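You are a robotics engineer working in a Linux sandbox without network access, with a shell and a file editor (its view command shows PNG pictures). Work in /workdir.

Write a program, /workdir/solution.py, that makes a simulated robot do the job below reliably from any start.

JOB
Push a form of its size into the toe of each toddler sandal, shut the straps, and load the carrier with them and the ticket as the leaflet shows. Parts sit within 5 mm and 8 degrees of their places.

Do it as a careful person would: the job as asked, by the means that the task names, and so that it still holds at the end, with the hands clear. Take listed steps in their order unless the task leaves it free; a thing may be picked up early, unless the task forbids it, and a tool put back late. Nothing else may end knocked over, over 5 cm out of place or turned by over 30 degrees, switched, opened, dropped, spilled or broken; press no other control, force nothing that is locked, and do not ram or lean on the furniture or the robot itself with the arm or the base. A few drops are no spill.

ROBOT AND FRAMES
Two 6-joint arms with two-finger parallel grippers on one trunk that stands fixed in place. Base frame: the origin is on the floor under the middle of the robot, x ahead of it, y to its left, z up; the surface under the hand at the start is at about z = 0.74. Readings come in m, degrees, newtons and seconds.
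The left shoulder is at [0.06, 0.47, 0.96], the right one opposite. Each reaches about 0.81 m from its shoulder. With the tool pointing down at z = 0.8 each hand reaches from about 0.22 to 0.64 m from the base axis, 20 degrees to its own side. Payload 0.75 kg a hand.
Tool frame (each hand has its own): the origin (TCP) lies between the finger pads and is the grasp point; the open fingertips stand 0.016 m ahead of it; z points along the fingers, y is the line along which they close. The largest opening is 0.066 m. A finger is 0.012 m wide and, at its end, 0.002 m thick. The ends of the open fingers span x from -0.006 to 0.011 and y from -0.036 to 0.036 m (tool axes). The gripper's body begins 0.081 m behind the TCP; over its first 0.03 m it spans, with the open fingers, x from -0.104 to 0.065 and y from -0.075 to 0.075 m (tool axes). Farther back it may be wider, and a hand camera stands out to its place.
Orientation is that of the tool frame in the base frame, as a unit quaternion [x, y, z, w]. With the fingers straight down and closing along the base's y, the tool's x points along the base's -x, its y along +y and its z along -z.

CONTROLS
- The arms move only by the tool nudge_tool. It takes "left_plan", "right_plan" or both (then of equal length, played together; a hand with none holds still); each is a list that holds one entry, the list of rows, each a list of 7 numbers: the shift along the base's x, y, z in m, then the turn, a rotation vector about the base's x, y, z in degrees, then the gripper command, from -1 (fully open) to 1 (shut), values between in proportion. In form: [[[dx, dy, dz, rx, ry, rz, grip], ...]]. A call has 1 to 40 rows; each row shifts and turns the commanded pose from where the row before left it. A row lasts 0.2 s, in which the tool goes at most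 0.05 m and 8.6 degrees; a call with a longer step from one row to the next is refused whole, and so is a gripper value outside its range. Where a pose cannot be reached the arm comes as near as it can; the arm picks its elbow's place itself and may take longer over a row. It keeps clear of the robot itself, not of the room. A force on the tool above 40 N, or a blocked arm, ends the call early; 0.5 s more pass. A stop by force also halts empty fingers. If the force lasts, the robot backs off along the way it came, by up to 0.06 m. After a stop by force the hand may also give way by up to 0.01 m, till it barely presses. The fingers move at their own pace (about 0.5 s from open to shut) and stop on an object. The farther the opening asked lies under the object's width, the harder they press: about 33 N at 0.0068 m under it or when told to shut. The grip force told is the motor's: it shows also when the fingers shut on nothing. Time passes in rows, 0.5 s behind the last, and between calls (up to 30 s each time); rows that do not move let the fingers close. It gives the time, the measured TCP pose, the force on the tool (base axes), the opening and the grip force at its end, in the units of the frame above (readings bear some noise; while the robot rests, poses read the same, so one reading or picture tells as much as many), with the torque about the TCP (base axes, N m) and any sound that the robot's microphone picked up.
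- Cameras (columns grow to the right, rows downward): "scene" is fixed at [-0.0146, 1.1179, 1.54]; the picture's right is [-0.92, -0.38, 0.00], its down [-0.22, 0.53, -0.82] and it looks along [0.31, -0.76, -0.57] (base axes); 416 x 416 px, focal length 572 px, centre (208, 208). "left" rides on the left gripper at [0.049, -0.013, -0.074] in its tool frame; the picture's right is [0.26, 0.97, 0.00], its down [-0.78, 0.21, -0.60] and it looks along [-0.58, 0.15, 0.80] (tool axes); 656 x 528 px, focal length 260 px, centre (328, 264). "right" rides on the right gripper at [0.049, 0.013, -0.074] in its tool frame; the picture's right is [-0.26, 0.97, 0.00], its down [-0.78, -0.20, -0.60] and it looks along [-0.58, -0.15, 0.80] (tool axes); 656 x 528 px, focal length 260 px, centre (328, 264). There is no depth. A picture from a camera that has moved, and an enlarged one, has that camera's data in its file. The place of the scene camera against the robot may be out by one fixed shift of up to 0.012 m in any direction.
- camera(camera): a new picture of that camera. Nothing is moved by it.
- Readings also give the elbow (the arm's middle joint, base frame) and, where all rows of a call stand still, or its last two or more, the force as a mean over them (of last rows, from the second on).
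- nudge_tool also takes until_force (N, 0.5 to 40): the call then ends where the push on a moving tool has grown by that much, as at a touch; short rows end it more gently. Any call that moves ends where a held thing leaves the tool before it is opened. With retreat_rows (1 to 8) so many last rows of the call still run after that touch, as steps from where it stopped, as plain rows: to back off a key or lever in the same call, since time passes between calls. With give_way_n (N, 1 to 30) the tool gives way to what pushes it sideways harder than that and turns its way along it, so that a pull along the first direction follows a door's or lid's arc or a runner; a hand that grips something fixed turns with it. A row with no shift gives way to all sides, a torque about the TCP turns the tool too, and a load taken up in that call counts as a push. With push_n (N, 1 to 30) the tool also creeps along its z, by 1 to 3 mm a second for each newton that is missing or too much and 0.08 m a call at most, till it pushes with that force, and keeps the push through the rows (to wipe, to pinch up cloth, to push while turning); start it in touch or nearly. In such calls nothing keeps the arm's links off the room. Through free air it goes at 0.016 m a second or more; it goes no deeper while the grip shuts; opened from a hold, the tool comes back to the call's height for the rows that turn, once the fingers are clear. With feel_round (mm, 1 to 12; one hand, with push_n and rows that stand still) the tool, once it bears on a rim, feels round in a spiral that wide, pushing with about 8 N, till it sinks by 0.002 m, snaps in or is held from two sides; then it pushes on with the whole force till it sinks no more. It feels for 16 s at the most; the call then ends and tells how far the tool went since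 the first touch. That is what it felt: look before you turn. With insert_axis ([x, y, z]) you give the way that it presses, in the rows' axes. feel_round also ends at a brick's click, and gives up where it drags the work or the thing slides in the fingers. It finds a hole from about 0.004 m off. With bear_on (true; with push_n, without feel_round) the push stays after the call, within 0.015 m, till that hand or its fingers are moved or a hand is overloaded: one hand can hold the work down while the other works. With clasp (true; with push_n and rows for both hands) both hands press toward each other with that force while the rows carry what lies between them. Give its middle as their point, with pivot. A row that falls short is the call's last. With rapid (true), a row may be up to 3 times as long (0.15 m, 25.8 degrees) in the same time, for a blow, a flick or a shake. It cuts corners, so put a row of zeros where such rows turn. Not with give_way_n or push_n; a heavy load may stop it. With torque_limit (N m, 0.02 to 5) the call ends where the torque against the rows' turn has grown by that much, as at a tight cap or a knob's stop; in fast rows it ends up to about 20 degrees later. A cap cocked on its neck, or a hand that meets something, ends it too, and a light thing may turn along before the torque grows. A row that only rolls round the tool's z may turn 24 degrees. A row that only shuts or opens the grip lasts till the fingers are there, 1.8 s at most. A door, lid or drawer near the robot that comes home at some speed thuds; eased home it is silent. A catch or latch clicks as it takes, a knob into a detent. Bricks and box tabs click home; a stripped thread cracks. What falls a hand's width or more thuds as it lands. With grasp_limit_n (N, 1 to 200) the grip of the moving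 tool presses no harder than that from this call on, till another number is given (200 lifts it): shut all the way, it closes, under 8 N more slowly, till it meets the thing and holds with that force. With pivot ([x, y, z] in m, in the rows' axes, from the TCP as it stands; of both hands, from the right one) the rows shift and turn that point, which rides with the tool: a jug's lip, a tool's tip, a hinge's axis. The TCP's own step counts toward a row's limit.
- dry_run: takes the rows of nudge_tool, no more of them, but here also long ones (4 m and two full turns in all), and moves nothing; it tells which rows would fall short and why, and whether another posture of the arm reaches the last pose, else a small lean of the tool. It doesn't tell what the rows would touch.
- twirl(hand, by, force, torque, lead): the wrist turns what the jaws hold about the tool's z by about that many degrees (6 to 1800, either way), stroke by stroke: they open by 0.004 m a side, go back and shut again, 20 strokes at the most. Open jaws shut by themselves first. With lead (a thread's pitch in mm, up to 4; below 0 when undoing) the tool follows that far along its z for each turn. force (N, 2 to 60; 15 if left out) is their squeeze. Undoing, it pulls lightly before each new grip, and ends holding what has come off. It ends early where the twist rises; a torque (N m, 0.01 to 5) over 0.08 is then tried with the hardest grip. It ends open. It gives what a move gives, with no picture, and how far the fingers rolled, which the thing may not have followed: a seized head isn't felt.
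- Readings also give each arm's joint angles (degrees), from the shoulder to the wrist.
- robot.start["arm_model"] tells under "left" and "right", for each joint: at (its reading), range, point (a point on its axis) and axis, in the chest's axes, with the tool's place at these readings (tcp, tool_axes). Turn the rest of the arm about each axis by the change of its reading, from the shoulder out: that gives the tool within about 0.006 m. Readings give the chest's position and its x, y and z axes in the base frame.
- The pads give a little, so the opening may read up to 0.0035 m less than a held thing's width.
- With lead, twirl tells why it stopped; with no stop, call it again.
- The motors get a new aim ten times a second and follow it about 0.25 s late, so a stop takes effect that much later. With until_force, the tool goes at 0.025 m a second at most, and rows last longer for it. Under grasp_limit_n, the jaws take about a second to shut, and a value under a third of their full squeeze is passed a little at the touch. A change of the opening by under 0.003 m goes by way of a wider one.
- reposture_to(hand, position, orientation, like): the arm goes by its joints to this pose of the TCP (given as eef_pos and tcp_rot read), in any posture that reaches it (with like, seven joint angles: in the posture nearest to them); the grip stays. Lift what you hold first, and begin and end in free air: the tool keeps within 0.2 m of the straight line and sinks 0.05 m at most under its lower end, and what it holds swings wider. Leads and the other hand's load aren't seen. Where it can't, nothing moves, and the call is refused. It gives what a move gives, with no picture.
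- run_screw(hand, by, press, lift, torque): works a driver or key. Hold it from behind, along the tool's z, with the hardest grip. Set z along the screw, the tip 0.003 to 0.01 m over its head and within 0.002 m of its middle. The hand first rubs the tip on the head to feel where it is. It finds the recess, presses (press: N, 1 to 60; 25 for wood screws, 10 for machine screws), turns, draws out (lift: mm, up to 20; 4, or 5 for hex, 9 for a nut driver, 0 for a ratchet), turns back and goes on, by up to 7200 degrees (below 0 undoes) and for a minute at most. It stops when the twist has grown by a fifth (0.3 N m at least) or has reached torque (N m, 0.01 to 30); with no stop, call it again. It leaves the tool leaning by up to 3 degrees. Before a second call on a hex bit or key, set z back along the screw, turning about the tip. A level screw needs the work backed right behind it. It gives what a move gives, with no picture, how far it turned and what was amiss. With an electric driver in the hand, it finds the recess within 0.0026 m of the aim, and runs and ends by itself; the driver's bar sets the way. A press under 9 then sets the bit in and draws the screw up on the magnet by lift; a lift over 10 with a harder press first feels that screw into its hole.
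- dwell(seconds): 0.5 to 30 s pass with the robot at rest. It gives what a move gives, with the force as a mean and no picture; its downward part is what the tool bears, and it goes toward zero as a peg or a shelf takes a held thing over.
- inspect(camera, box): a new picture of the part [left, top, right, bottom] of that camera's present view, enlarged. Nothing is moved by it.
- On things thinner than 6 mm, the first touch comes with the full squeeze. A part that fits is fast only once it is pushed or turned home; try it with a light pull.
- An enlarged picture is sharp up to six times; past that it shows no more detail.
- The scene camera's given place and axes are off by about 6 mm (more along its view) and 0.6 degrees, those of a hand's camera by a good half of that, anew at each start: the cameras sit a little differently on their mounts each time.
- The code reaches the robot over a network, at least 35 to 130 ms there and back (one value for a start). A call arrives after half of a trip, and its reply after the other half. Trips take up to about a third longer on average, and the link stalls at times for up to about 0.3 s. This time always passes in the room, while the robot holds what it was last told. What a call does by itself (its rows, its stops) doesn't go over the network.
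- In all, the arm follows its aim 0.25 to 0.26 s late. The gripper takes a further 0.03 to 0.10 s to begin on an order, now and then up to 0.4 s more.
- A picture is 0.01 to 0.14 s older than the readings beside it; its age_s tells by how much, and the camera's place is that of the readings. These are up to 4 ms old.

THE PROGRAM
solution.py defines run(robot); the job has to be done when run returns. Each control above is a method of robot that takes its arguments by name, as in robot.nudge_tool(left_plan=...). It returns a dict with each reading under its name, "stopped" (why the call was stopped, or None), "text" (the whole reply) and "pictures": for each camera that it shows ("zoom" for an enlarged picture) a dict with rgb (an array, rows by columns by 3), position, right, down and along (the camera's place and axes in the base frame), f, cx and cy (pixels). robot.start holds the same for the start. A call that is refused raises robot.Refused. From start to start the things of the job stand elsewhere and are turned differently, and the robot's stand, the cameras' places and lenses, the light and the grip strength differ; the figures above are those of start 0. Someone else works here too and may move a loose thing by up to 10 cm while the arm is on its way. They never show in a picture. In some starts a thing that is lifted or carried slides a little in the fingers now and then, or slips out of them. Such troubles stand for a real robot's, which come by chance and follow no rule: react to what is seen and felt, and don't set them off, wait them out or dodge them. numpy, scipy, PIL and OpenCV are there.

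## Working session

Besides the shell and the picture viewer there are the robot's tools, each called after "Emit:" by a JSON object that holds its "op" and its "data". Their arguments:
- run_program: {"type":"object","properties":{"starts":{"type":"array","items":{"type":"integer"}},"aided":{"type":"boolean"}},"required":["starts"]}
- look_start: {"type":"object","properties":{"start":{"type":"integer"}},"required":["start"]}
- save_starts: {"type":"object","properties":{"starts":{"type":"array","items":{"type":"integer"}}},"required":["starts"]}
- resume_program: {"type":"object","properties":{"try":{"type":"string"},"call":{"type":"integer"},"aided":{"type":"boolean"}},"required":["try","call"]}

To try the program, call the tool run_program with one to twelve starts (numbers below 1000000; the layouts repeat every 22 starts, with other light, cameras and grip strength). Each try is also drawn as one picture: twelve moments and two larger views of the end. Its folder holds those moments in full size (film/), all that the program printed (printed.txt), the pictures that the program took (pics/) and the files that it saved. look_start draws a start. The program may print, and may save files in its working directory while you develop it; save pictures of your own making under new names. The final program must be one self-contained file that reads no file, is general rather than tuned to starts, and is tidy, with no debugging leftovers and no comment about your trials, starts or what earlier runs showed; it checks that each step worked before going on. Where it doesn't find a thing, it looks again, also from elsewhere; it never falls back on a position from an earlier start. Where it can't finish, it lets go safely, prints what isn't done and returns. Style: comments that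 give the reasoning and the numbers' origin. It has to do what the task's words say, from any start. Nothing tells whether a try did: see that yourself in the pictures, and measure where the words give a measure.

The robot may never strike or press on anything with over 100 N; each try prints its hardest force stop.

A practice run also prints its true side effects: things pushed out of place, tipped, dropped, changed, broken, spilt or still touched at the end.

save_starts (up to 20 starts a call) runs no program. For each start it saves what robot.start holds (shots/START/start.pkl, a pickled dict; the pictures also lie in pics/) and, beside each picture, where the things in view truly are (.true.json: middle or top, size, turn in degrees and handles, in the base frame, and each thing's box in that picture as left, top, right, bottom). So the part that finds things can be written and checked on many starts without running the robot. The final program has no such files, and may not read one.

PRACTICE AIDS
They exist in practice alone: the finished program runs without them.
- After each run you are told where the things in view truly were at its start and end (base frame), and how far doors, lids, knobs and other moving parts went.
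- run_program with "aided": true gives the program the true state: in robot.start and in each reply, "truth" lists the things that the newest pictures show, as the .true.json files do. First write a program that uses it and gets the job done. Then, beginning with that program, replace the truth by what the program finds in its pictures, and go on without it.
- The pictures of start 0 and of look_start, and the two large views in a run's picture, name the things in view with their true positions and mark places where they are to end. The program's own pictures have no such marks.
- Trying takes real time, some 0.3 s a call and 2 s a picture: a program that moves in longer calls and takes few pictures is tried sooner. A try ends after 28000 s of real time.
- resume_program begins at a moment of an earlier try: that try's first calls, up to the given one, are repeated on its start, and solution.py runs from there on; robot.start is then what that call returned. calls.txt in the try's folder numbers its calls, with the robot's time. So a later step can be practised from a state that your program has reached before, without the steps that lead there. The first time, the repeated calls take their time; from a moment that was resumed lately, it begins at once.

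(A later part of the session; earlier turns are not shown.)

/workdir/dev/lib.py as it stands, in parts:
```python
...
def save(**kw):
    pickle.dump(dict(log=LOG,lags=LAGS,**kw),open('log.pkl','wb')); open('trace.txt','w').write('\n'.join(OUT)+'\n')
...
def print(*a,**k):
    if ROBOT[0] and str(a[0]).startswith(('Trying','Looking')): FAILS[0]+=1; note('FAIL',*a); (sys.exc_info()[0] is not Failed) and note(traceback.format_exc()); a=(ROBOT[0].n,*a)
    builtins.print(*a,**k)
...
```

```bash
cd /workdir && cat src/p4_shapes.py && cat src/p7_plan.py
```

```text
# ---------------------------------------------------------------- shapes

# Things are modelled as unions of convex parts. The numbers (mm) were fitted to outlines in
# calibrated close-ups of size 24; size 21 is the same shape, scaled by the ratio of the lengths.
SCALE = {24: 1.0, 21: 0.895}
FOOTBED = 12.5
BALL = unit(np.array([p for p in itertools.product((-1.0, 0.0, 1.0), repeat=3) if any(p)]))


def rounded(first, last, count, *fullness):
    """An arc of the unit circle, squared off the more the farther `fullness` is above 2."""
    angles = np.linspace(first, last, count) * DEG
    arc = np.c_[np.cos(angles), np.sin(angles)]
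    return np.sign(arc) * np.abs(arc) ** (2 / np.array(fullness))


def mirrored(points):
    return np.vstack([points, points[::-1] * (1, -1, 1)])


def dome(rim, heights, arch, base):
    """Copies of an arch, stood on the points (x, half width) of a rim."""
    return np.array([(x, width * y, base + height * z) for (x, width), height in zip(rim, heights) for y, z in arch])


# The padded edge of the heel wall, from its front end to the middle of the back.
COLLAR = CubicSpline(range(-3, 4), [(-35.5, 33.4, 46.2), (-58.3, 27.2, 45.3), (-70.5, 17.8, 48.1), (-75.7, 0, 54.6),
                                    (-70.5, -17.8, 48.1), (-58.3, -27.2, 45.3), (-35.5, -33.4, 46.2)])
VAMP_EDGE = 23.6


def sandal_parts(size, foot):
    """Sole, toe cap and three pieces of the heel wall. x points to the toe; foot is 1 for left and -1 for right."""
    rim = np.r_[rounded(0, 90, 15, 3.2, 2.7) * (61.5, 36.2), rounded(95, 180, 15, 2.7, 2.85) * (101.3, 36.2)] + (19.9, 0)
    sole = mirrored(np.vstack([at_height(rim, 0.6), at_height(rim, 13.6)]))
    cap = rounded(0, 90, 12, 3.2, 2.7)
    heights = (36.8 - 11.2 * cap[:, 0]) * cap[:, 1] ** 0.7
    toe = dome(cap * (57.2, 35.5) + (VAMP_EDGE, 0), heights, rounded(0, 180, 13, 3.65, 2.2), 13.6)
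    top = COLLAR(np.linspace(-3, 3, 13))
    bottom = at_height(top * (1.113, 0.98, 1) + (4.1, 0, 0), 16.6)
    heel = [(np.r_[top[k:k + 5], bottom[k:k + 5]][:, None] + 3 * BALL).reshape(-1, 3) for k in (0, 4, 8)]
    for part in sole, toe:      # the toe is drawn toward the inner side
        part[:, 1] -= foot * 4.8 * np.clip((part[:, 0] - 19) / 62.4, 0, 1) ** 2.35
    return [part * SCALE[size] * MM for part in (sole, toe, *heel)]


# The strap is a stiff band on a hinge at the sandal's inner side; its line is given across the sandal, as it stands open.
HINGE, STRAP_OPEN, STRAP_EDGES = np.array([36.0, 21.0]), 95 * DEG, (-2.0, 19.5)
STRAP_LINE = np.array([(36, 21), (52, 21), (68, 27), (79, 42), (82, 58), (77, 75), (62, 88), (45, 89)])
STRAP_TAB = (42, 97)


def strap_points(size, foot, angle, line=STRAP_LINE):
    """Points of the strap's middle line, with the strap open by this angle."""
    across = (line - HINGE) @ rot(2, STRAP_OPEN - angle)[:2, :2].T + HINGE
    return np.c_[np.full(len(line), np.mean(STRAP_EDGES)), across * (-foot, 1)] * SCALE[size] * MM


def strap_parts(size, foot, angle):
    line = strap_points(size, foot, angle)
    edges = box(np.subtract(STRAP_EDGES, np.mean(STRAP_EDGES)) * SCALE[size], (-1, 1), (-1, 1)) * MM
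    return [(line[k:k + 2, None] + edges).reshape(-1, 3) for k in range(len(line) - 1)]


FORM_HALF_LENGTH, FORM_HEIGHT, FORM_FOOT = 37.5, 34.5, 20.4     # its rim ends FORM_FOOT behind its middle
FORM_HOME = 40      # where its middle is in the sandal once its nose has met the end of the toe
FORM_PLAY = 7.5     # to each side, in the mouth of the toe


def strips(shell, width):
    """A shell, given as arches one behind the other, cut lengthwise into convex parts."""
    return [shell[:, k:k + width + 1].reshape(-1, 3) for k in range(0, shell.shape[1] - 1, width)]


def form_shell(size):
    """x points to the form's nose; its open rear, 2.4 mm thick, leans back to the lip."""
    nose = rounded(0, 90, 12, 2.2)
    arch = np.array([(1, 0), (0.61, 0.65), (0.48, 0.85), (0.31, 0.96), (0, 1)])
    arch = np.r_[arch, arch[-2::-1] * (-1, 1)]
    front = dome(nose * (43.5, 25.6) - (6, 0), (29.4 - 6.6 * nose[:, 0]) * nose[:, 1] ** 0.62, arch, 0)
    rear = np.c_[-FORM_FOOT - (FORM_HALF_LENGTH - FORM_FOOT) * arch[:, 1], arch * (25.6, FORM_HEIGHT)]
    return np.vstack([front, rear * (1, 0.91, 0.93), rear]).reshape(-1, len(arch), 3) * SCALE[size] * MM


FORM_LABEL = np.array([(x, y, z - 0.022 * y * y) for x, z in [(-36.3, 34.5), (-26.6, 33)] for y in (-8, -4, 0, 4, 8)])


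# A finger's cross-section (mm, tool axes) by the height above the TCP, measured in side views:
# height, least x, greatest x, inner face and outer face from half the opening.
FINGER = np.array([(-16, -4, 8, 0, 2), (0, -10, 11, 1.4, 8.5), (20, -19, 16, 3, 19.5), (30, -23, 19, 4, 25),
                   (45, -30, 27, 5, 27), (70, -30, 27, 5, 27)], float)


def finger_parts(opening):
    points = np.vstack([box((x0, x1), (inner, outer), [-h]) for h, x0, x1, inner, outer in FINGER]) * MM
    return [(points + (0, opening / 2, 0)) * (1, side, 1) for side in (1, -1)]


# ---------------------------------------------------------------- planning

# Choices are made by cost: 1 is about a 20 degree tilt of the hand, a joint at the end of its range, or 3.5 mm of room.
STOP_COST = 3           # of putting a thing down on the way, to take it up anew
SLIP_COST = 11          # of lifting a form high by its sloping walls
CLEAR_HEIGHT = 0.125    # above the table: over the open straps, which are the tallest things
CARRYING_HEIGHT = 0.014
PUSHING_OPENING = 0.004     # the two fingers together are then as wide as the flat part of a form's lip
SIDE_LEANS = 0, 5, -5, 12, -12, 20, -20
FORM_ATTITUDES = [(roll * DEG, pitch * DEG) for roll in (16, 9, 0, -7, 22) for pitch in (9, 0, 18, -7)]


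def risk(room):
    """The cost of passing something this closely; the hand's scatter is about a millimetre."""
    return 10 * np.exp(-np.maximum(room, -0.01) / (1.5 * MM))


def strain(arm, ways):
    """For each row of poses, a cost for coming near the ends of the working range; infinite beyond them."""
    margin = arm.margin(ways).min(axis=-1)
    return np.where(margin > 0.5 * DEG, np.exp(-margin / (4 * DEG)), np.inf)


def approach(T):
    """The way out from a hold: up till the tips are free, then back along the fingers, so that the camera sees the thing."""
    return np.stack([T, raised(T, 0.012), raised(T, 0.025), backed(raised(T, 0.025), 0.04)], axis=-3)


def way_out(solid, T, obstacles, axes, rise):
    """Climb from T in small steps, each time stepping aside (along `axes`) to where there is most room.

    Returns the poses and the least room on the way. Backward, it is the way in.
    """
    sidesteps = np.array(list(itertools.product((0, -2, 2, -4, -6), (0, -1, 1), [3.0]))) * MM
    penalty = 0.12 * np.linalg.norm(sidesteps[:, :2], axis=1)
    way, least = [T], solid.room(T, obstacles, 0.012)
    while way[-1][2, 3] < T[2, 3] + rise and least > -2 * MM:
        options = np.repeat(way[-1][None], len(sidesteps), axis=0)
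        options[:, :3, 3] += sidesteps @ axes.T
        room = solid.room(options, obstacles, 0.008)
        best = np.argmax(room - penalty)
        way.append(options[best])
        least = min(least, room[best])
    return way, least


def first_touch(solid, T, direction, beads):
    """The pose at which the solid first touches the beads, coming along the direction through T."""
    line = np.array([shifted(T, step * np.asarray(direction)) for step in np.arange(-0.03, 0.04, 0.5 * MM)])
    return line[np.argmin(np.maximum(solid.room(line, beads, 0.003), 0))]


def spread_out(poses, points):
    """Where the points lie, seen from above, with each of the poses."""
    return points @ poses[:, :2, :3].transpose(0, 2, 1) + poses[:, None, :2, 3]


def within(corners, points, margin):
    """Whether the points lie in the convex hull of the corners, seen from above and widened by the margin."""
    edges = ConvexHull(corners[:, :2]).equations
    return np.all(points[..., :2] @ edges[:, :2].T + edges[:, 2] < margin, axis=-1)


def slants(headings, leans, sides):
    """Hand orientations (from angles in degrees) with their costs."""
    return [(pointing(heading * DEG, lean * DEG, side * DEG), abs(lean - 10) / 50 + abs(side) / 40)
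            for heading, lean, side in itertools.product(headings, leans, sides)]


def tip_ways(pose, points, orientations):
    """For each of the (orientation, cost), the poses that lead the fingertips along points of the frame `pose`, and the costs."""
    hands = np.array([tips_at(np.zeros(3), R) for R, _ in orientations])
    return pose @ np.array([frame(point) for point in points]) @ hands[:, None], [cost for _, cost in orientations]


class Planner:
    """Chooses arms, holds and ways, from where the things are believed to be."""

    def __init__(self, arms):
        self.arms, self.carrier, self.stand, self.ticket = arms, Carrier(), Stand(), Ticket()
        self.sandals = [Sandal(*key) for key in Carrier.pockets]
        self.forms = [Form(sandal.size) for sandal in self.sandals]
        self.load = []                  # what rides on the carrier
        self.leaflet_foot = np.inf
        self.floor = None               # points where things have stood: between them there is surely table
        self.homes = {}                 # where the carrier and the stand stood before they were first moved

    @property
    def things(self):
        return [thing for thing in [self.carrier, self.stand, self.ticket, *self.sandals, *self.forms] if thing.pose is not None]

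    def obstacles(self, *without, near=None):
        """Beads of the things. Those off the carrier were mostly seen only from afar, so they are given 4 mm more."""
        found = np.vstack([np.zeros((0, 4))] + [thing.beads + (0, 0, 0, 4 * MM * (thing not in self.load + [self.carrier]))
                                                for thing in self.things if thing not in without])
        return found if near is None else found[np.linalg.norm(found[:, :3] - near[:3, 3], axis=1) < 0.3]

    def forms_for(self, sandal):
        return [form for form in self.forms if form.size == sandal.size and form.pose is not None]

    def support(self, points):
        """The height of the table or the plate under the points."""
        local = (points[..., :2] - self.carrier.pose[:2, 3]) @ self.carrier.pose[:2, :2]
        return TABLE + PLATE_TOP * np.all(np.abs(local) < PLATE_HALF, axis=-1)

    def laid(self, form):
        """An upright form as it comes to rest where it is: as low as it can, with part of its rim perhaps on the plate."""
        pose, rim = flat(*form.pose[:2, 3], yaw_of(form.pose)), form.rim
        heights = self.support(apply(pose, rim)) - TABLE
        z, along, across = linprog((1, -5 * MM, 0), -np.c_[np.ones(len(rim)), rim[:, :2]], -heights, bounds=(None, None)).x
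        return form.at(pose @ frame((0, 0, z), rot(1, -np.arcsin(along)) @ rot(0, np.arcsin(across))))

    def move_carrier(self, pose):
        pose = flat(*pose[:2, 3], yaw_of(pose))     # made anew, lest rounding errors compound
        for thing in self.load:
            thing.pose = pose @ inv(self.carrier.pose) @ thing.pose
        self.carrier.pose = pose

    @contextlib.contextmanager
    def supposing(self):
        """Try out changes to the things, and undo them afterward."""
        before, load = [(thing, dict(vars(thing))) for thing in self.things], list(self.load)
        try:
            yield
        finally:
            self.load = load
            for thing, state in before:
                thing.__dict__ = state

    # -- getting about

    def past_leaflet(self, solid, poses):
        """How far the solid sticks out beyond a plane that leans back by 25 degrees, in front of the leaflet."""
        normal = np.array([1, 0, -np.tan(25 * DEG)])
        levels = normal @ np.asarray(poses)[..., :3, :]
        return (levels[..., :3] @ solid.corners.T).max(axis=-1) + levels[..., 3] - normal @ (self.leaflet_foot, 0, TABLE)

    def overhead(self, arm, solid, T, height):
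        """Poses from T up to where the solid is `height` above the table, then back from the leaflet."""
        up = raised(T, max(TABLE + height - solid.lowest(T), 0))
        inward = unit((arm.shoulder - up[:3, 3]) * (1, 1, 0))
        up = next((U for U in (shifted(up, inward * step) for step in (0, 0.01, 0.025, 0.05)) if arm.margin(U) > 0), up)
        return [up, shifted(up, (-max(self.past_leaflet(solid, up) + 0.015, 0), 0, 0))]

    def route(self, arm, solid, start, goal, obstacles, least_height, clearance):
        """Joint angles up, across and down to the goal, no higher than it takes to pass everything; None if there is no way."""
        for height in np.arange(least_height, 0.3, 0.012):
            out, back = (self.overhead(arm, solid, T, height) for T in (start, goal))
            try:
                legs = arm.straight_path(start, out, 0.015), arm.straight_path(goal, [goal] + back, 0.015)
            except Failed:
                continue
            across = arm.joint_path(legs[0][-1], legs[1][-1])
            poses = np.array([arm.tool_pose(q) for q in across])
            # A blend of joint angles rises or dips on the way; where the arm allows, that is evened out.
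            even, heights = poses.copy(), solid.lowest(poses)
            even[:, 2, 3] += np.linspace(heights[0], heights[-1], len(poses)) - heights
            if arm.margin(even).min() > 0:
                across, poses = list(arm.solve(even)), even
            if (solid.lowest(poses).min() > TABLE + least_height - 0.007 and self.past_leaflet(solid, poses).max() < 0.005
                    and solid.room(poses, obstacles).min() > clearance):
                return legs[0] + across + legs[1][-2::-1]
        return None

    def carrying_route(self, arm, thing, hold, goal):
        """The route on which a slip would do least harm.

        What falls under 3 cm stays upright. So the thing is turned and brought near while it is low over free
        table, and only then lifted over what is in the way.
        """
        solid, obstacles = hand(arm.opening).joined(thing.solid, inv(hold)), self.obstacles(thing)

        def leg(start, end):
            return self.route(arm, solid, start, end, obstacles, CARRYING_HEIGHT, 0.012)

        def harm(path):
            poses = [arm.tool_pose(q) for q in path]
            motion = [np.dot(gap(*pair), (1, 0.3)) for pair in zip(poses, poses[1:])]
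            return motion @ np.interp(solid.lowest(poses[1:]) - TABLE, (0.03, 0.06), (0.15, 1))

        here, there = arm.goal @ inv(hold), goal @ inv(hold)
        places = here[:2, 3] + box(np.arange(-0.3, 0.31, 0.03), np.arange(-0.6, 0.61, 0.03), [0])[:, :2]
        halts = np.array([flat(*place, yaw_of(there), TABLE + CARRYING_HEIGHT) for place in places[within(self.floor, places, 0)]]) @ hold
        halts = halts[arm.margin(halts) > 2 * DEG]
        detours = np.linalg.norm(halts[:, None, :2, 3] - [arm.goal[:2, 3], goal[:2, 3]], axis=-1)
        halts, detours = (array[solid.room(halts, obstacles) > 0.014] for array in (halts, detours))
< truncated lines 287-418 >
...ds)), np.inf)
        firm = np.array([form.is_firm(hold) for hold in form.holds])
        for index, k in itertools.product(np.argsort(form.hold_costs), range(len(self.arms))):
            limit = min(costs[:, firm == firm[index]].min() + STOP_COST + 1, 15)
            costs[k, index] = self.insertion(self.arms[k], form, sandal, form.holds[index], limit)[0]
        return costs + SLIP_COST * ~firm

    # -- strokes with the fingertips

    def stroke(self, ways, costs, opening, obstacles, onward=(0, 0, 0)):
        """The cheapest of the ways (rows of tool poses): (cost, arm, poses).

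        The arm must also be able to come down to the first pose, to go `onward` from the last, and to lift off.
        """
        last = shifted(ways[:, -1:], onward)
        ends = np.concatenate([raised(ways[:, :1], 0.03), raised(ways[:, :1], 0.015), ways, last, raised(last, 0.06)], axis=1)
        costs = np.array([strain(arm, ends) for arm in self.arms]) + costs
        costs[:, BODY.lowest(ways).min(axis=1) < TABLE + PLATE_TOP + 5 * MM] = np.inf
        best = np.inf, None, None
        for index in np.argsort(costs.min(axis=0))[:80]:
            if costs[:, index].min() >= best[0]:
                break
            room = hand(opening).room(ends[index, :-2], obstacles, 0.012).min()
            if (cost := costs[:, index].min() + risk(room)) < best[0]:
                best = cost, self.arms[costs[:, index].argmin()], ways[index]
        return best

    def form_stroke(self, sandal, form):
        """Down between the heel wall and the form (3 poses), then on to home, aiming at the sandal's axis under the toe cap.

        There is only room to go down with the fingers leaning over the form. But so they would bear down on its
        lip and swing it round, so they lean the other way as they start to push.
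        """
        x, y, _ = apply(inv(sandal.pose) @ form.pose, mm(-FORM_HALF_LENGTH, 0, 0) * sandal.scale) / sandal.scale / MM
        tip = FORM_HOME + FORM_HALF_LENGTH / 2
        line = sandal.pose @ frame(mm(tip, 0, 0) * sandal.scale, rot(2, np.arctan2(-y, tip - x))) @ frame(mm(-tip, 0, 0) * sandal.scale)
        x = min(x, -17)
        tips = mm((x - 3, 0, 72), (x - 4, 0, 53), (x - 6.5, 0, 42), (x, 0, 39), (x + 8, 0, 37),
                  *np.linspace((x + 16, 0, 37), (6, 0, 37), 4)) * sandal.scale
        ways, costs = [], []
        for turned, entry, lean, side in itertools.product((0, 1), range(-35, 16, 10), range(-15, 36, 10), SIDE_LEANS):
            # The finger is a wedge: its two edges slope by 21 and 11 degrees. Leans are taken from its middle line.
            leans = np.r_[[entry] * 3, np.array([0.6, 0.25]) * (entry - lean) + lean, [lean] * 4] + (-5 if turned else 5)
            # Leaning to one side, the fingers are set so that they still meet the lip squarely, and in its middle.
            tilt = rot(2, np.arctan(np.tan((lean - 16) * DEG) * np.sin(side * DEG))) @ rot(0, side * DEG)
            aside = ((FOOTBED + FORM_HEIGHT) * sandal.scale * MM - tips[:, 2:]) * (0, np.tan(side * DEG), 0)
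            turns = [tilt @ leaning(angle * DEG, turned) for angle in leans]
            ways.append([line @ frame(tip - R @ TIP_EDGE[turned], R) for tip, R in zip(tips + aside, turns)])
            costs.append(max(15 - lean, 0) / 10 + max(-lean, 0) / 4 + abs(lean - entry) / 80 + abs(side) / 15)
        costs += risk(hand(PUSHING_OPENING).room(np.array(ways)[:, 2], form.beads, 0.012))
        obstacles = np.vstack([sandal.beads, self.obstacles(form, sandal, near=sandal.pose)])
        obstacles[:len(sandal.body_beads), 3] -= 2 * MM     # a brush against the heel wall only shifts the sandal in its pocket
        return self.stroke(np.array(ways), costs, PUSHING_OPENING, obstacles)

    def side_stroke(self, sandal, form, side):
        """Down beside the lip of a form that lies askew in the toe, on its left (side 1) or its right (-1)."""
        x, y, _ = apply(inv(sandal.pose) @ form.pose, mm(6 - FORM_HALF_LENGTH, 0, 0) * sandal.scale)
        orientations = slants(range(0, 360, 30), range(-20, 41, 10), range(-30, 31, 10))
        ways, costs = zip(*(tip_ways(sandal.pose, mm((0, side * out, 75), (0, side * out, 55), (0, side * out, 38)) * sandal.scale + (x, y, 0),
                                     orientations) for out in (20, 25)))
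        return self.stroke(np.concatenate(ways), np.concatenate(costs), 0, np.vstack([form.beads, self.obstacles(near=sandal.pose)]))

    def strap_stroke(self, sandal):
        """Down outside the strap, then round its hinge with it (angles in degrees, radii in mm) till it lies shut.

        The tips should trail the hand by 20 degrees or more: the fingers' flank then also holds the sandal down.
        Pushed level, it rocks, and that shakes the form out of its place.
        """
        arc = [HINGE + radius * np.array([np.cos(angle * DEG), np.sin(angle * DEG)])
               for angle, radius in [(52, 68), (70, 66), (90, 65), (110, 64), (125, 64), (143, 64)]]
        outside = 96 + 0.8 * max(sandal.strap - STRAP_OPEN, 0) / DEG
        line = np.array([(outside, 110), (outside, 74), *arc])
        tips = np.c_[np.full(len(line), np.mean(STRAP_EDGES)), line * (-sandal.foot, 1)] * sandal.scale * MM
        obstacles = np.vstack([self.obstacles(sandal, near=sandal.pose), sandal.beads[:len(sandal.body_beads)]])
        orientations = [(R, cost + max(np.arctan2(sandal.foot * R[1, 2], -R[2, 2]) / DEG + 20, 0) / 6)
                        for R, cost in slants(range(0, 360, 30), range(-20, 51, 10), range(-30, 31, 10))]
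        return self.stroke(*tip_ways(sandal.pose, tips, orientations), 0, obstacles)

    def clearing_stroke(self, form):
        """Push a form that the fingers cannot get round out into the open: (cost, arm, poses, shift)."""
        on_table = np.all(self.support(apply(form.pose, form.rim)) == TABLE)
        others = self.obstacles(form) if on_table else np.vstack([self.obstacles(form, self.carrier), self.carrier.holder_beads])
        room, options = min(form.solid.room(form.pose, others), 0) - MM, []
        for heading, length in itertools.product(range(0, 360, 30), (0.03, 0.05, 0.08)):
            shift = length * rot(2, yaw_of(form.pose) + heading * DEG)[:, 0]
            swept = np.array([shifted(form.pose, share * shift) for share in np.linspace(0.2, 1, 5)])
            if within(self.floor, swept[-1, :2, 3], 0) and form.solid.room(swept, others).min() > room:
                cost = self.accesses(form, self.laid(form.at(swept[-1])).pose).min()
                options.append((cost + 20 * length + abs(np.sin(heading * DEG)), shift))    # pushed from the side, it tends to turn
        best = np.inf, None, None, None
        for cost, shift in sorted(options, key=lambda option: option[0])[:8]:
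            if cost < best[0]:
                centre, along = apply(form.pose, form.middle), unit(shift)
                start = centre - along * (np.max((centre - form.beads[:, :3]) @ along) + 0.008)
                start[2] = self.support(np.linspace(start, centre + shift)).max() + 0.006
                ways = tip_ways(frame(start), mm(*box([0], [0], (90, 60, 35, 15, 0))),
                                slants(range(0, 360, 30), range(-20, 41, 10), (-15, 0, 15)))
                effort, arm, way = self.stroke(*ways, 0, self.obstacles(near=form.pose), shift + 0.008 * along)
                best = min(best, (cost + effort, arm, way, shift), key=lambda option: option[0])
        return best

    def carrier_stroke(self, shift):
        """Push the carrier at its end, by a shift along its length; two open fingers keep it from turning."""
        if self.in_the_way(self.pushed_pose(shift)):
            return np.inf, None, None
        back = -np.sign(shift)
        tips = [(0, back * (PLATE_HALF[1] + out * MM), z * MM) for out, z in [(22, 95), (22, 65), (22, 40), (22, 20), (22, 5), (12, 5)]]
        return self.stroke(*tip_ways(self.carrier.pose, tips, slants((-90, 90), range(-40, 46, 5), (-3, 0, 3))), FULL_OPENING,
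                           self.obstacles(self.carrier), self.carrier.pose[:3, 1] * (shift - 0.01 * back))

    # -- where the carrier should stand

    def seating_cost(self, sandal):
        goals = self.accesses(sandal, self.carrier.place_of(sandal))
        return goals.min() + max(self.transfer(sandal, goals)[0] - 3 * STOP_COST, 0) if goals.min() < np.inf else np.inf

    def stuffing_cost(self, sandal):
        """The cost of all that is to be done to the sandal once it is in its pocket."""
        with self.supposing():
            sandal.pose, sandal.strap = self.carrier.place_of(sandal), sandal.strap_rest
            self.load.append(sandal)
            form = Form(sandal.size, sandal.pose @ frame(mm(-8, 0, FOOTBED * sandal.scale)))
            taking = min((self.accesses(other, other.pose).min() for other in self.forms_for(sandal)), default=0)
            return taking + self.insertions(form, sandal).min() + self.form_stroke(sandal, form)[0] + self.strap_stroke(sandal)[0]

    def pushing_cost(self, sandal):
        return self.form_stroke(sandal, sandal.form.at(sandal.pose @ sandal.form.pose))[0]

    def ticket_plan(self):
        """The cost, the arm, the hold and the ticket's pose in the holder; it may face either way."""
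        picks = self.accesses(self.ticket, self.ticket.pose)
        options = [(picks + self.accesses(self.ticket, self.carrier.pose @ slot), slot) for slot in (Carrier.slot, Carrier.slot @ HALF_TURN)]
        costs, slot = min(options, key=lambda option: option[0].min())
        return costs.min(), *self.cheapest(self.ticket, costs), slot

    def ticket_cost(self):
        """It counts threefold, since the way into the slot needs some reach to spare."""
        return 3 * self.ticket_plan()[0]

    def stays_near(self, thing, pose):
        """Whether the pose is safely within the 5 cm and 30 degrees by which a thing may end out of place."""
        return np.all(np.less(gap(self.homes.get(thing, thing.pose), pose), (0.043, 23 * DEG)))

    def stand_plan(self):
        """A better place for a stand whose ticket is too far or too askew to be taken well.

        Returns the arm, what it holds (the ticket's faces count as the stand), the hold, and the stand's new pose; or None.
        """
        stand, ticket = self.stand, self.ticket
        picks = {thing: self.accesses(thing, thing.pose) for thing in (stand, ticket)}
        best, plan = picks[ticket][:, ticket.over_sandals].min(), None
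        for heading, length, turn in itertools.product(range(90, 271, 30), (0.02, 0.04), (0, -10, 10, -20, 20)) if best > 1.5 else []:
            pose = shifted(stand.pose @ frame(R=rot(2, turn * DEG)), length * rot(2, heading * DEG)[:, 0])
            if self.stays_near(stand, pose) and stand.solid.room(pose, self.obstacles(stand, ticket)) > 0.006:
                with self.supposing():
                    stand.pose, ticket.pose = pose, raised(pose, Ticket.rest)
                    taking = self.accesses(ticket, ticket.pose, ticket.over_sandals).min() + 10 * length + abs(turn) / 50
                    for thing in picks if taking < best else []:
                        costs = picks[thing] + self.accesses(thing, thing.pose, np.isfinite(picks[thing]))
                        if (cost := taking + costs.min() / 4) < best:
                            best, plan = cost, (thing, *self.cheapest(thing, costs), pose)
        return plan

    def pushed_pose(self, shift):
        return self.carrier.pose @ frame((0, shift, 0))

    def in_the_way(self, pose):
        """The things that the carrier or its load would brush on the way to this pose."""
        riders = [self.carrier] + self.load
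        motions = np.array([between(self.carrier.pose, pose, share) for share in (0.33, 0.67, 1)]) @ inv(self.carrier.pose)
        return [other for other in self.things if other not in riders
                and min(rider.solid.room(motions @ rider.pose, other.beads).min() for rider in riders) < 0.012]

    def aside_plan(self, thing, shift):
        """How to take a thing out of the way of the carrier, and of the hand that pushes it: (cost, arm, hold, stop)."""
        lane = np.vstack([self.carrier.at(self.pushed_pose(end)).beads for end in (-0.05 * np.sign(shift), shift)])
        picks = self.accesses(thing, thing.pose)
        if thing in (self.stand, self.ticket) or not (found := self.best_stop(thing, picks, np.zeros_like(picks), 25, lane)):
            return np.inf, None, None, None
        return found[0], *self.cheapest(thing, found[1]), found[2]

    def best_shift(self, cost_of, easy):
        """How far to push the carrier along, if the next stage is not easy where it stands: (the cost in all, the shift).

        Between the arms, the far side of the table is at the very end of their reach.
        """
        best = cost_of(), 0
        for shift in np.outer((25, 50, 75, 100, 130, 165), (MM, -MM)).ravel() if best[0] > easy else []:
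            cost, pose = 1 + 20 * abs(shift), self.pushed_pose(shift)
            if cost + easy / 2 >= best[0] or self.carrier.at(pose).beads[:, 0].max() > self.leaflet_foot:
                continue
            with self.supposing():
                for thing in self.in_the_way(pose):
                    if cost + STOP_COST + easy / 2 < best[0]:
                        effort, _, _, thing.pose = self.aside_plan(thing, shift)
                        cost += effort / 2
                cost += self.carrier_stroke(shift)[0]
                self.move_carrier(pose)
                if cost + easy / 2 < best[0]:
                    best = min(best, (cost + cost_of(), shift))
        return best

    def draw_plan(self):
        """How to draw the carrier nearer by the heel of a sandal in it: (cost, arm, sandal, hold, the carrier's new pose).

        No hand reaches behind its far side. Drawn off its middle, it turns as a plate on its four corners does.
        """
        best = np.inf, None, None, None, None
        for sandal in self.sandals:
            aside = Carrier.pockets[sandal.size, sandal.foot][1, 3]
            for length in (0.02, 0.035) if sandal in self.load else []:
                length *= -np.sign(self.carrier.pose[0, 0])
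                pose = self.carrier.pose @ frame((length, 0, 0), rot(2, -length * aside / (PLATE_HALF @ PLATE_HALF)))
                if abs(pose[0, 3] - self.homes.get(self.carrier, self.carrier.pose)[0, 3]) < 0.042 and not self.in_the_way(pose):
                    costs = self.accesses(sandal, sandal.pose)
                    with self.supposing():
                        self.move_carrier(pose)
                        costs = costs + self.accesses(sandal, sandal.pose, np.isfinite(costs))
                    arm, hold = self.cheapest(sandal, costs)
                    best = min(best, (4 + costs.min() / 2 - 60 * abs(length), arm, sandal, hold, pose), key=lambda plan: plan[0])
        return best
```

```bash
cd /workdir && ls tmp | head -60; ls tmp | wc -l; ls runs | head -5; grep -rn -i "leaflet" src/*.py | cut -c1-220; cat src/p1_geometry.py | head -40
```

```text
L8.pkl
a.txt
b.txt
cal8.pkl
edit1.py
forms.pkl
m.png
m1.png
m2.png
p.py
p3.txt
pl12.txt
pl5.txt
q.py
src_056
src_057
src_058
src_v1
straps.pkl
zs.txt
20
002_start1
004_start0
005_start0
006_start8
007_start1
src/p6_things.py:99:    beyond = 0.0    # how far it may stand past the leaflet's foot; the spare forms lie back there
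src/p7_plan.py:86:        self.leaflet_foot = np.inf
src/p7_plan.py:134:    def past_leaflet(self, solid, poses):
src/p7_plan.py:135:        """How far the solid sticks out beyond a plane that leans back by 25 degrees, in front of the leaflet."""
src/p7_plan.py:138:        return (levels[..., :3] @ solid.corners.T).max(axis=-1) + levels[..., 3] - normal @ (self.leaflet_foot, 0, TABLE)
src/p7_plan.py:141:        """Poses from T up to where the solid is `height` above the table, then back from the leaflet."""
src/p7_plan.py:145:        return [up, shifted(up, (-max(self.past_leaflet(solid, up) + 0.015, 0), 0, 0))]
src/p7_plan.py:162:            if (solid.lowest(poses).min() > TABLE + least_height - 0.007 and self.past_leaflet(solid, poses).max() < 0.005
src/p7_plan.py:203:                  & (self.past_leaflet(solid, poses) < -0.015))
src/p7_plan.py:231:        poses = poses[within(self.floor, feet, 0.01).all(axis=1) & (feet[..., 0].max(axis=1) < self.leaflet_foot - 0.02)]
src/p7_plan.py:509:            if cost + easy / 2 >= best[0] or self.carrier.at(pose).beads[:, 0].max() > self.leaflet_foot:
src/p8_cell.py:117:                self.leaflet_foot = self.carrier.beads[:, 0].max() + 0.015
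src/p8_cell.py:190:        enough, farthest = kinds[0].found, self.leaflet_foot + kinds[0].beyond
src/p9_job.py:19:    """The steps of the leaflet. Each raises Failed if it finds that it has not worked."""
src/p9_job.py:485:        """The next step for each sandal and for the ticket, in the leaflet's order: (what for, step, *things)."""
import collections
import contextlib
import copy
import functools
import itertools

import cv2
import numpy as np
from scipy.interpolate import CubicSpline
from scipy.optimize import least_squares, linear_sum_assignment, linprog
from scipy.spatial import ConvexHull
from scipy.spatial.transform import Rotation

DEG = np.pi / 180
MM = 0.001
TABLE = 0.74


class Failed(Exception):
    """A step did not work out; the message says which."""


# ---------------------------------------------------------------- geometry

def rot(axis, angle):
    """Rotation about the x (0), y (1) or z (2) axis."""
    c, s = np.cos(angle), np.sin(angle)
    i, j = (axis + 1) % 3, (axis + 2) % 3
    R = np.eye(3)
    R[i, i], R[i, j], R[j, i], R[j, j] = c, -s, s, c
    return R


def exp_rot(vector):
    return cv2.Rodrigues(np.asarray(vector, float))[0]


def log_rot(R):
    return Rotation.from_matrix(R).as_rotvec()
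```

```bash
cd /workdir && ls runs/002_start1 runs/002_start1/pics | head -30; ls pics | head; ls start0/pics
```

```text
runs/002_start1:
pics

runs/002_start1/pics:
000_left.json
000_left.png
000_right.json
000_right.png
000_scene.json
000_scene.png
000_left.json
000_left.png
000_right.json
000_right.png
000_scene.json
000_scene.png
```

```bash
cd /workdir && ls runs | tr '\n' ' ' | cut -c1-900; echo; grep -l zoom -r runs/00*/calls.txt runs/01*/calls.txt 2>/dev/null | head; find runs -name "*zoom*" | head; ls runs/058_start112 runs/058_start112/pics | head -20
```

```text
002_start1 004_start0 005_start0 006_start8 007_start1 007_start8 008_start8 009_start8 010_start8 011_start8 012_start8 013_start8 014_start8 015_start8 016_start1 016_start8 017_start8 018_start30 018_start52 018_start8 019_start30 020_start0 020_start17 020_start20 021_start10 021_start17 021_start19 021_start2 021_start3 022_start8 023_start6 023_start8 024_start6 025_start6 025_start8 026_start10 026_start8 027_start10 027_start8 028_start10 028_start8 029_start10 030_start10 031_start10 032_start10 032_start8 033_start10 034_start0 034_start1 034_start2 034_start3 034_start4 034_start5 035_start2 036_start0 036_start1 037_start0 038_start0 039_start0 040_start0 041_start1 041_start2 041_start22 041_start4 041_start5 041_start6 041_start7 042_start0 043_start0 043_start2 043_start45 043_start50 043_start53 043_start55 043_start57 043_start7 044_start0 044_start50 044_start53 045_sta

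runs/027_start10/pics/234_zoom.json
runs/027_start10/pics/218_zoom.json
runs/027_start10/pics/185_zoom.json
runs/027_start10/pics/218_zoom.png
runs/027_start10/pics/183_zoom.png
runs/027_start10/pics/236_zoom.json
runs/027_start10/pics/220_zoom.png
runs/027_start10/pics/183_zoom.json
runs/027_start10/pics/236_zoom.png
runs/027_start10/pics/234_zoom.png
runs/058_start112:
calls.txt
ck129.pkl
ck147.pkl
ck161.pkl
ck189.pkl
ck238.pkl
ck266.pkl
ck278.pkl
ck299.pkl
ck330.pkl
ck364.pkl
ck382.pkl
ck395.pkl
ck434.pkl
ck470.pkl
ck487.pkl
ck500.pkl
ck527.pkl
ck535.pkl
```

View /workdir/start0/pics/000_scene.png

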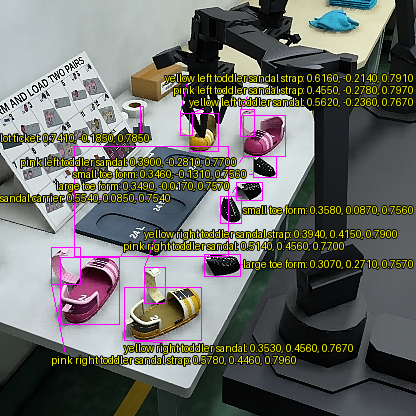

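```bash
cd /workdir && ls runs/004_start0 runs/005_start0 runs/004_start0/pics runs/005_start0/pics runs/006_start8/pics | head -60; ls dev; ls runs/058_start112 | tail -12
```

```text
runs/004_start0:
calls.txt
film
film.png
pics
printed.txt
solution.py

runs/004_start0/pics:
000_left.json
000_left.png
000_right.json
000_right.png
000_scene.json
000_scene.png
001_zoom.json
001_zoom.png
002_zoom.json
002_zoom.png
003_zoom.json
003_zoom.png
004_zoom.json
004_zoom.png
005_zoom.json
005_zoom.png
006_zoom.json
006_zoom.png

runs/005_start0:
calls.txt
film
film.png
pics
printed.txt
solution.py

runs/005_start0/pics:
000_left.json
000_left.png
000_right.json
000_right.png
000_scene.json
000_scene.png
002_left.json
002_left.png
003_zoom.json
003_zoom.png
004_zoom.json
004_zoom.png
005_zoom.json
005_zoom.png
006_zoom.json
006_zoom.png
007_zoom.json
007_zoom.png
008_zoom.json
008_zoom.png
009_zoom.json
009_zoom.png
010_zoom.json
acc.py
ba.py
base0.py
bm.py
carve.py
ck.py
cl1.py
d1.py
d2.py
devlib.py
devlib_old.py
e0.py
e1.py
e10.py
e11.py
e12.py
e13.py
e14.py
e15.py
e16.py
e17.py
e18.py
e19.py
e2.py
e20.py
e21.py
e22.py
e23.py
e24.py
e25.py
e26.py
e27.py
e28.py
e29.py
e3.py
e4.py
e5.py
e6.py
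e7.py
e8.py
e9.py
ed.py
errm.py
fd.py
fe.py
fe2.py
fitshape.py
fitshape2.py
fitshape3.py
fitshape4.py
fitshape5.py
fitshape6.py
fl1.py
fl2.py
fr.py
fr2.py
fr3.py
fr4.py
fr5.py
fr6.py
fs.py
ft.py
ih.py
ins.py
kf1.py
kf2.py
kf3.py
kf4.py
lab.py
lay.py
lay2.py
lay3.py
lg.py
lib.py
off.py
pf.py
pl1.py
pl2.py
pl3.py
pl4.py
pl5.py
plot.py
ps2.py
r22.py
r24.py
recal.py
sa.py
sa2.py
sh.py
st1.py
st2.py
st3.py
sv1.py
t1.py
t19.py
t2.py
t3.py
t4.py
tk.py
tk1.py
tk2.py
top.py
vw.py
ws.py
zs.py
zs2.py
ck500.pkl
ck527.pkl
ck535.pkl
ck55.pkl
ck91.pkl
film
film.png
log.pkl
pics
printed.txt
solution.py
trace.txt
```

```bash
cd /workdir && python3 -c "
from PIL import Image
import glob
fs=sorted(glob.glob('runs/005_start0/pics/*zoom.png'))
print([(f[-12:],Image.open(f).size) for f in fs])
ims=[Image.open(f).convert('RGB') for f in fs[:6]]
W=Image.new('RGB',(1500,1000))
for i,m in enumerate(ims):
    m.thumbnail((500,500)); W.paste(m,(i%3*500,i//3*500))
W.save('tmp/m.png')"
```

```text
[('003_zoom.png', (656, 528)), ('004_zoom.png', (656, 528)), ('005_zoom.png', (656, 528)), ('006_zoom.png', (656, 528)), ('007_zoom.png', (656, 528)), ('008_zoom.png', (656, 528)), ('009_zoom.png', (656, 528)), ('010_zoom.png', (656, 528)), ('011_zoom.png', (656, 528)), ('012_zoom.png', (656, 528)), ('013_zoom.png', (656, 528)), ('014_zoom.png', (656, 528))]
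```

View /workdir/tmp/m.png

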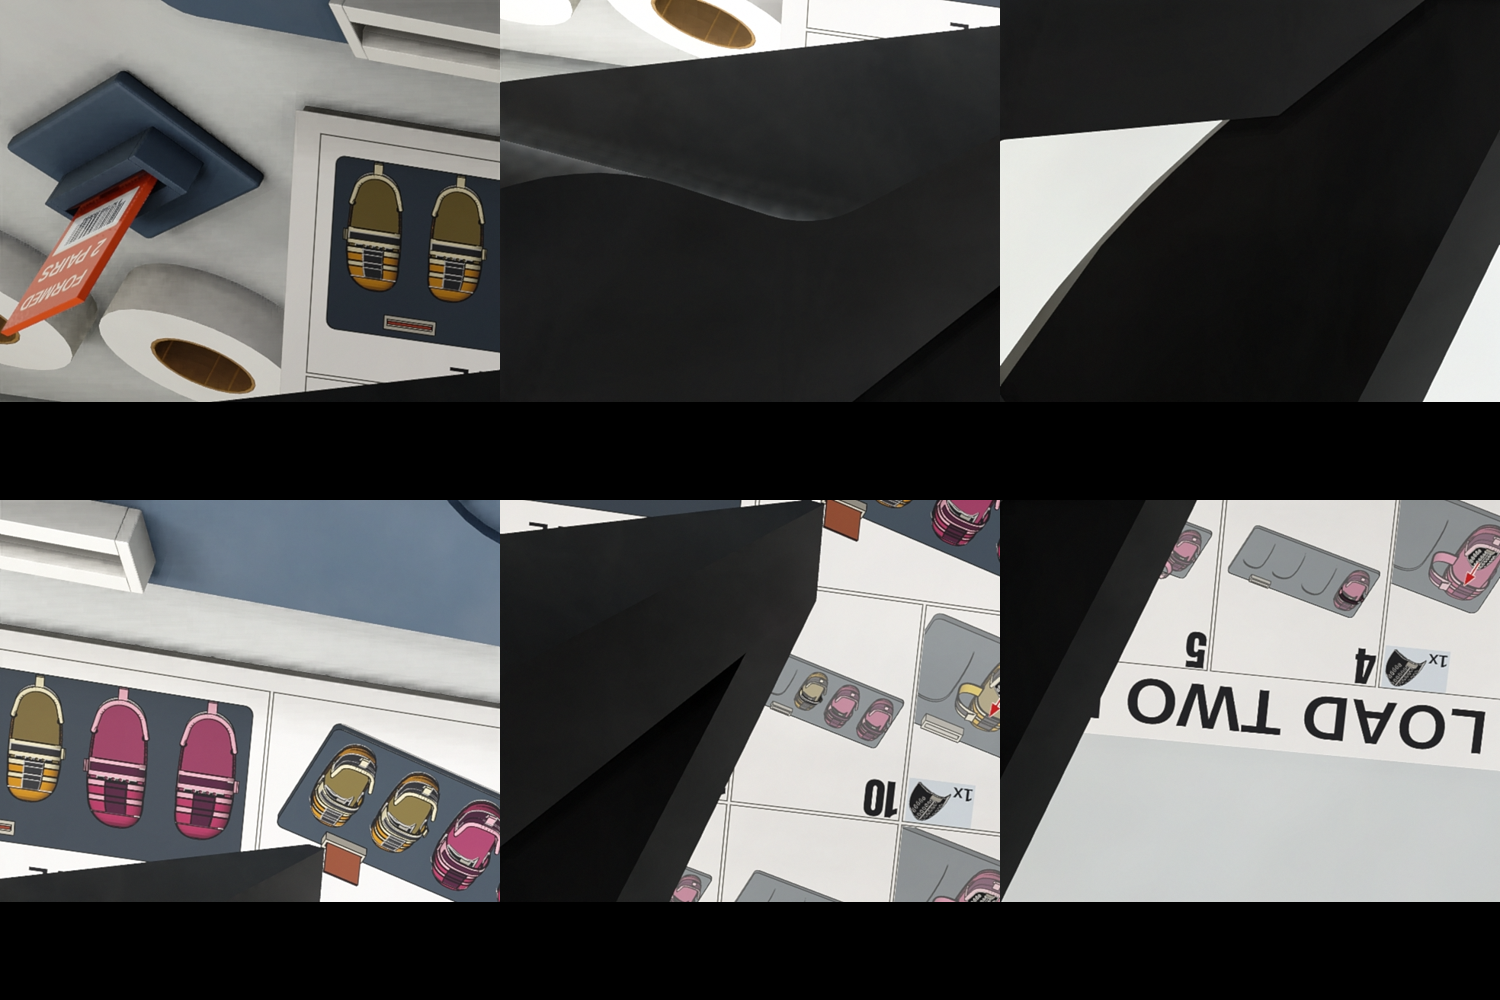

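```bash
cd /workdir && for r in runs/05[678]_*; do if grep -q draw_carrier $r/trace.txt; then echo == $r; grep -E "CHECKPOINT|draw_carrier|push_carrier|Trying" $r/trace.txt | grep -B1 -A2 draw_carrier | cut -c1-150; fi; done
```

```text
== runs/057_start12
 546/ 89 CHECKPOINT 546 put the ticket into its holder
 567/ 94 draw_carrier left sandal 24 R (-46.3 30.7 45.1 | y-165.0 p20.0 r-180.0) (532.3 65.4 740.0 | y9.2 p0.0 r0.0)
 578/ 95    lag slide<draw_carrier [5.9 0.8 6.5] [-0.6 -0.6  0.1] op 0.0045
 588/ 98 FAIL Trying to put the ticket into its holder: the sandal 24 R has left its pocket.
 606/105 CHECKPOINT 606 seat the sandal 24 R
 632/111 CHECKPOINT 632 put the ticket into its holder
 639/113 draw_carrier left sandal 24 L (-45.1 31.1 45.1 | y-165.0 p10.0 r-180.0) (519.6 64.2 740.0 | y15.1 p0.0 r0.0)
 648/114    lag slide<draw_carrier [ 3.8 -1.1  6.2] [-0.3 -0.8 -0.2] op 0.0036
 660/117 FAIL Trying to put the ticket into its holder: the sandal 24 L has left its pocket.
 678/124 CHECKPOINT 678 seat the sandal 24 L
== runs/057_start4
 227/ 41 CHECKPOINT 227 put a form into the sandal 24 R
 227/ 41 draw_carrier left sandal 24 L (-45.1 31.1 45.1 | y-165.0 p10.0 r-180.0) (548.3 22.2 740.0 | y-1.8 p0.0 r0.0)
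 234/ 42    lag slide<draw_carrier [5.  0.2 5.9] [-0.5 -1.1  0.4] op 0.0033
 244/ 45 FAIL Trying to put a form into the sandal 24 R: the sandal 24 L has left its pocket.
 263/ 52 CHECKPOINT 263 seat the sandal 24 L
== runs/058_start115
 215/ 39 CHECKPOINT 215 put a form into the sandal 24 R
 215/ 39 draw_carrier left sandal 24 L (-45.1 31.1 45.1 | y-165.0 p10.0 r-180.0) (543.8 24.5 740.0 | y-1.1 p0.0 r0.0)
 224/ 40    lag slide<draw_carrier [5.8 0.6 6.8] [-0.4 -1.  -0.3] op 0.0039
 235/ 43 FAIL Trying to put a form into the sandal 24 R: the sandal 24 L has left its pocket.
 254/ 50 CHECKPOINT 254 seat the sandal 24 L
== runs/058_start118
 197/ 37 CHECKPOINT 197 put a form into the sandal 24 R
 197/ 37 draw_carrier left sandal 24 R (-46.3 30.7 45.1 | y-165.0 p20.0 r-180.0) (493.8 24.8 740.0 | y3.0 p0.0 r0.0)
 205/ 38    lag slide<draw_carrier [ 6.3 -0.4  6.9] [-0.6 -0.6  0.2] op 0.0038
 215/ 41 FAIL Trying to put a form into the sandal 24 R: the sandal 24 R has left its pocket.
 234/ 48 CHECKPOINT 234 seat the sandal 24 R
== runs/058_start127
 381/ 71 CHECKPOINT 381 put a form into the sandal 21 L
 381/ 71 draw_carrier right sandal 21 L (-40.3 -27.8 40.3 | y165.0 p10.0 r180.0) (572.0 -112.0 740.0 | y-2.9 p0.0 r0.0)
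 388/ 72    lag slide<draw_carrier [ 5.6 -2.7  4.5] [ 0.1 -0.7 -0.4] op 0.0028
 417/ 77 CHECKPOINT 417 push the form home in the sandal 21 L
 436/ 81 CHECKPOINT 436 shut the strap of the sandal 21 L
```

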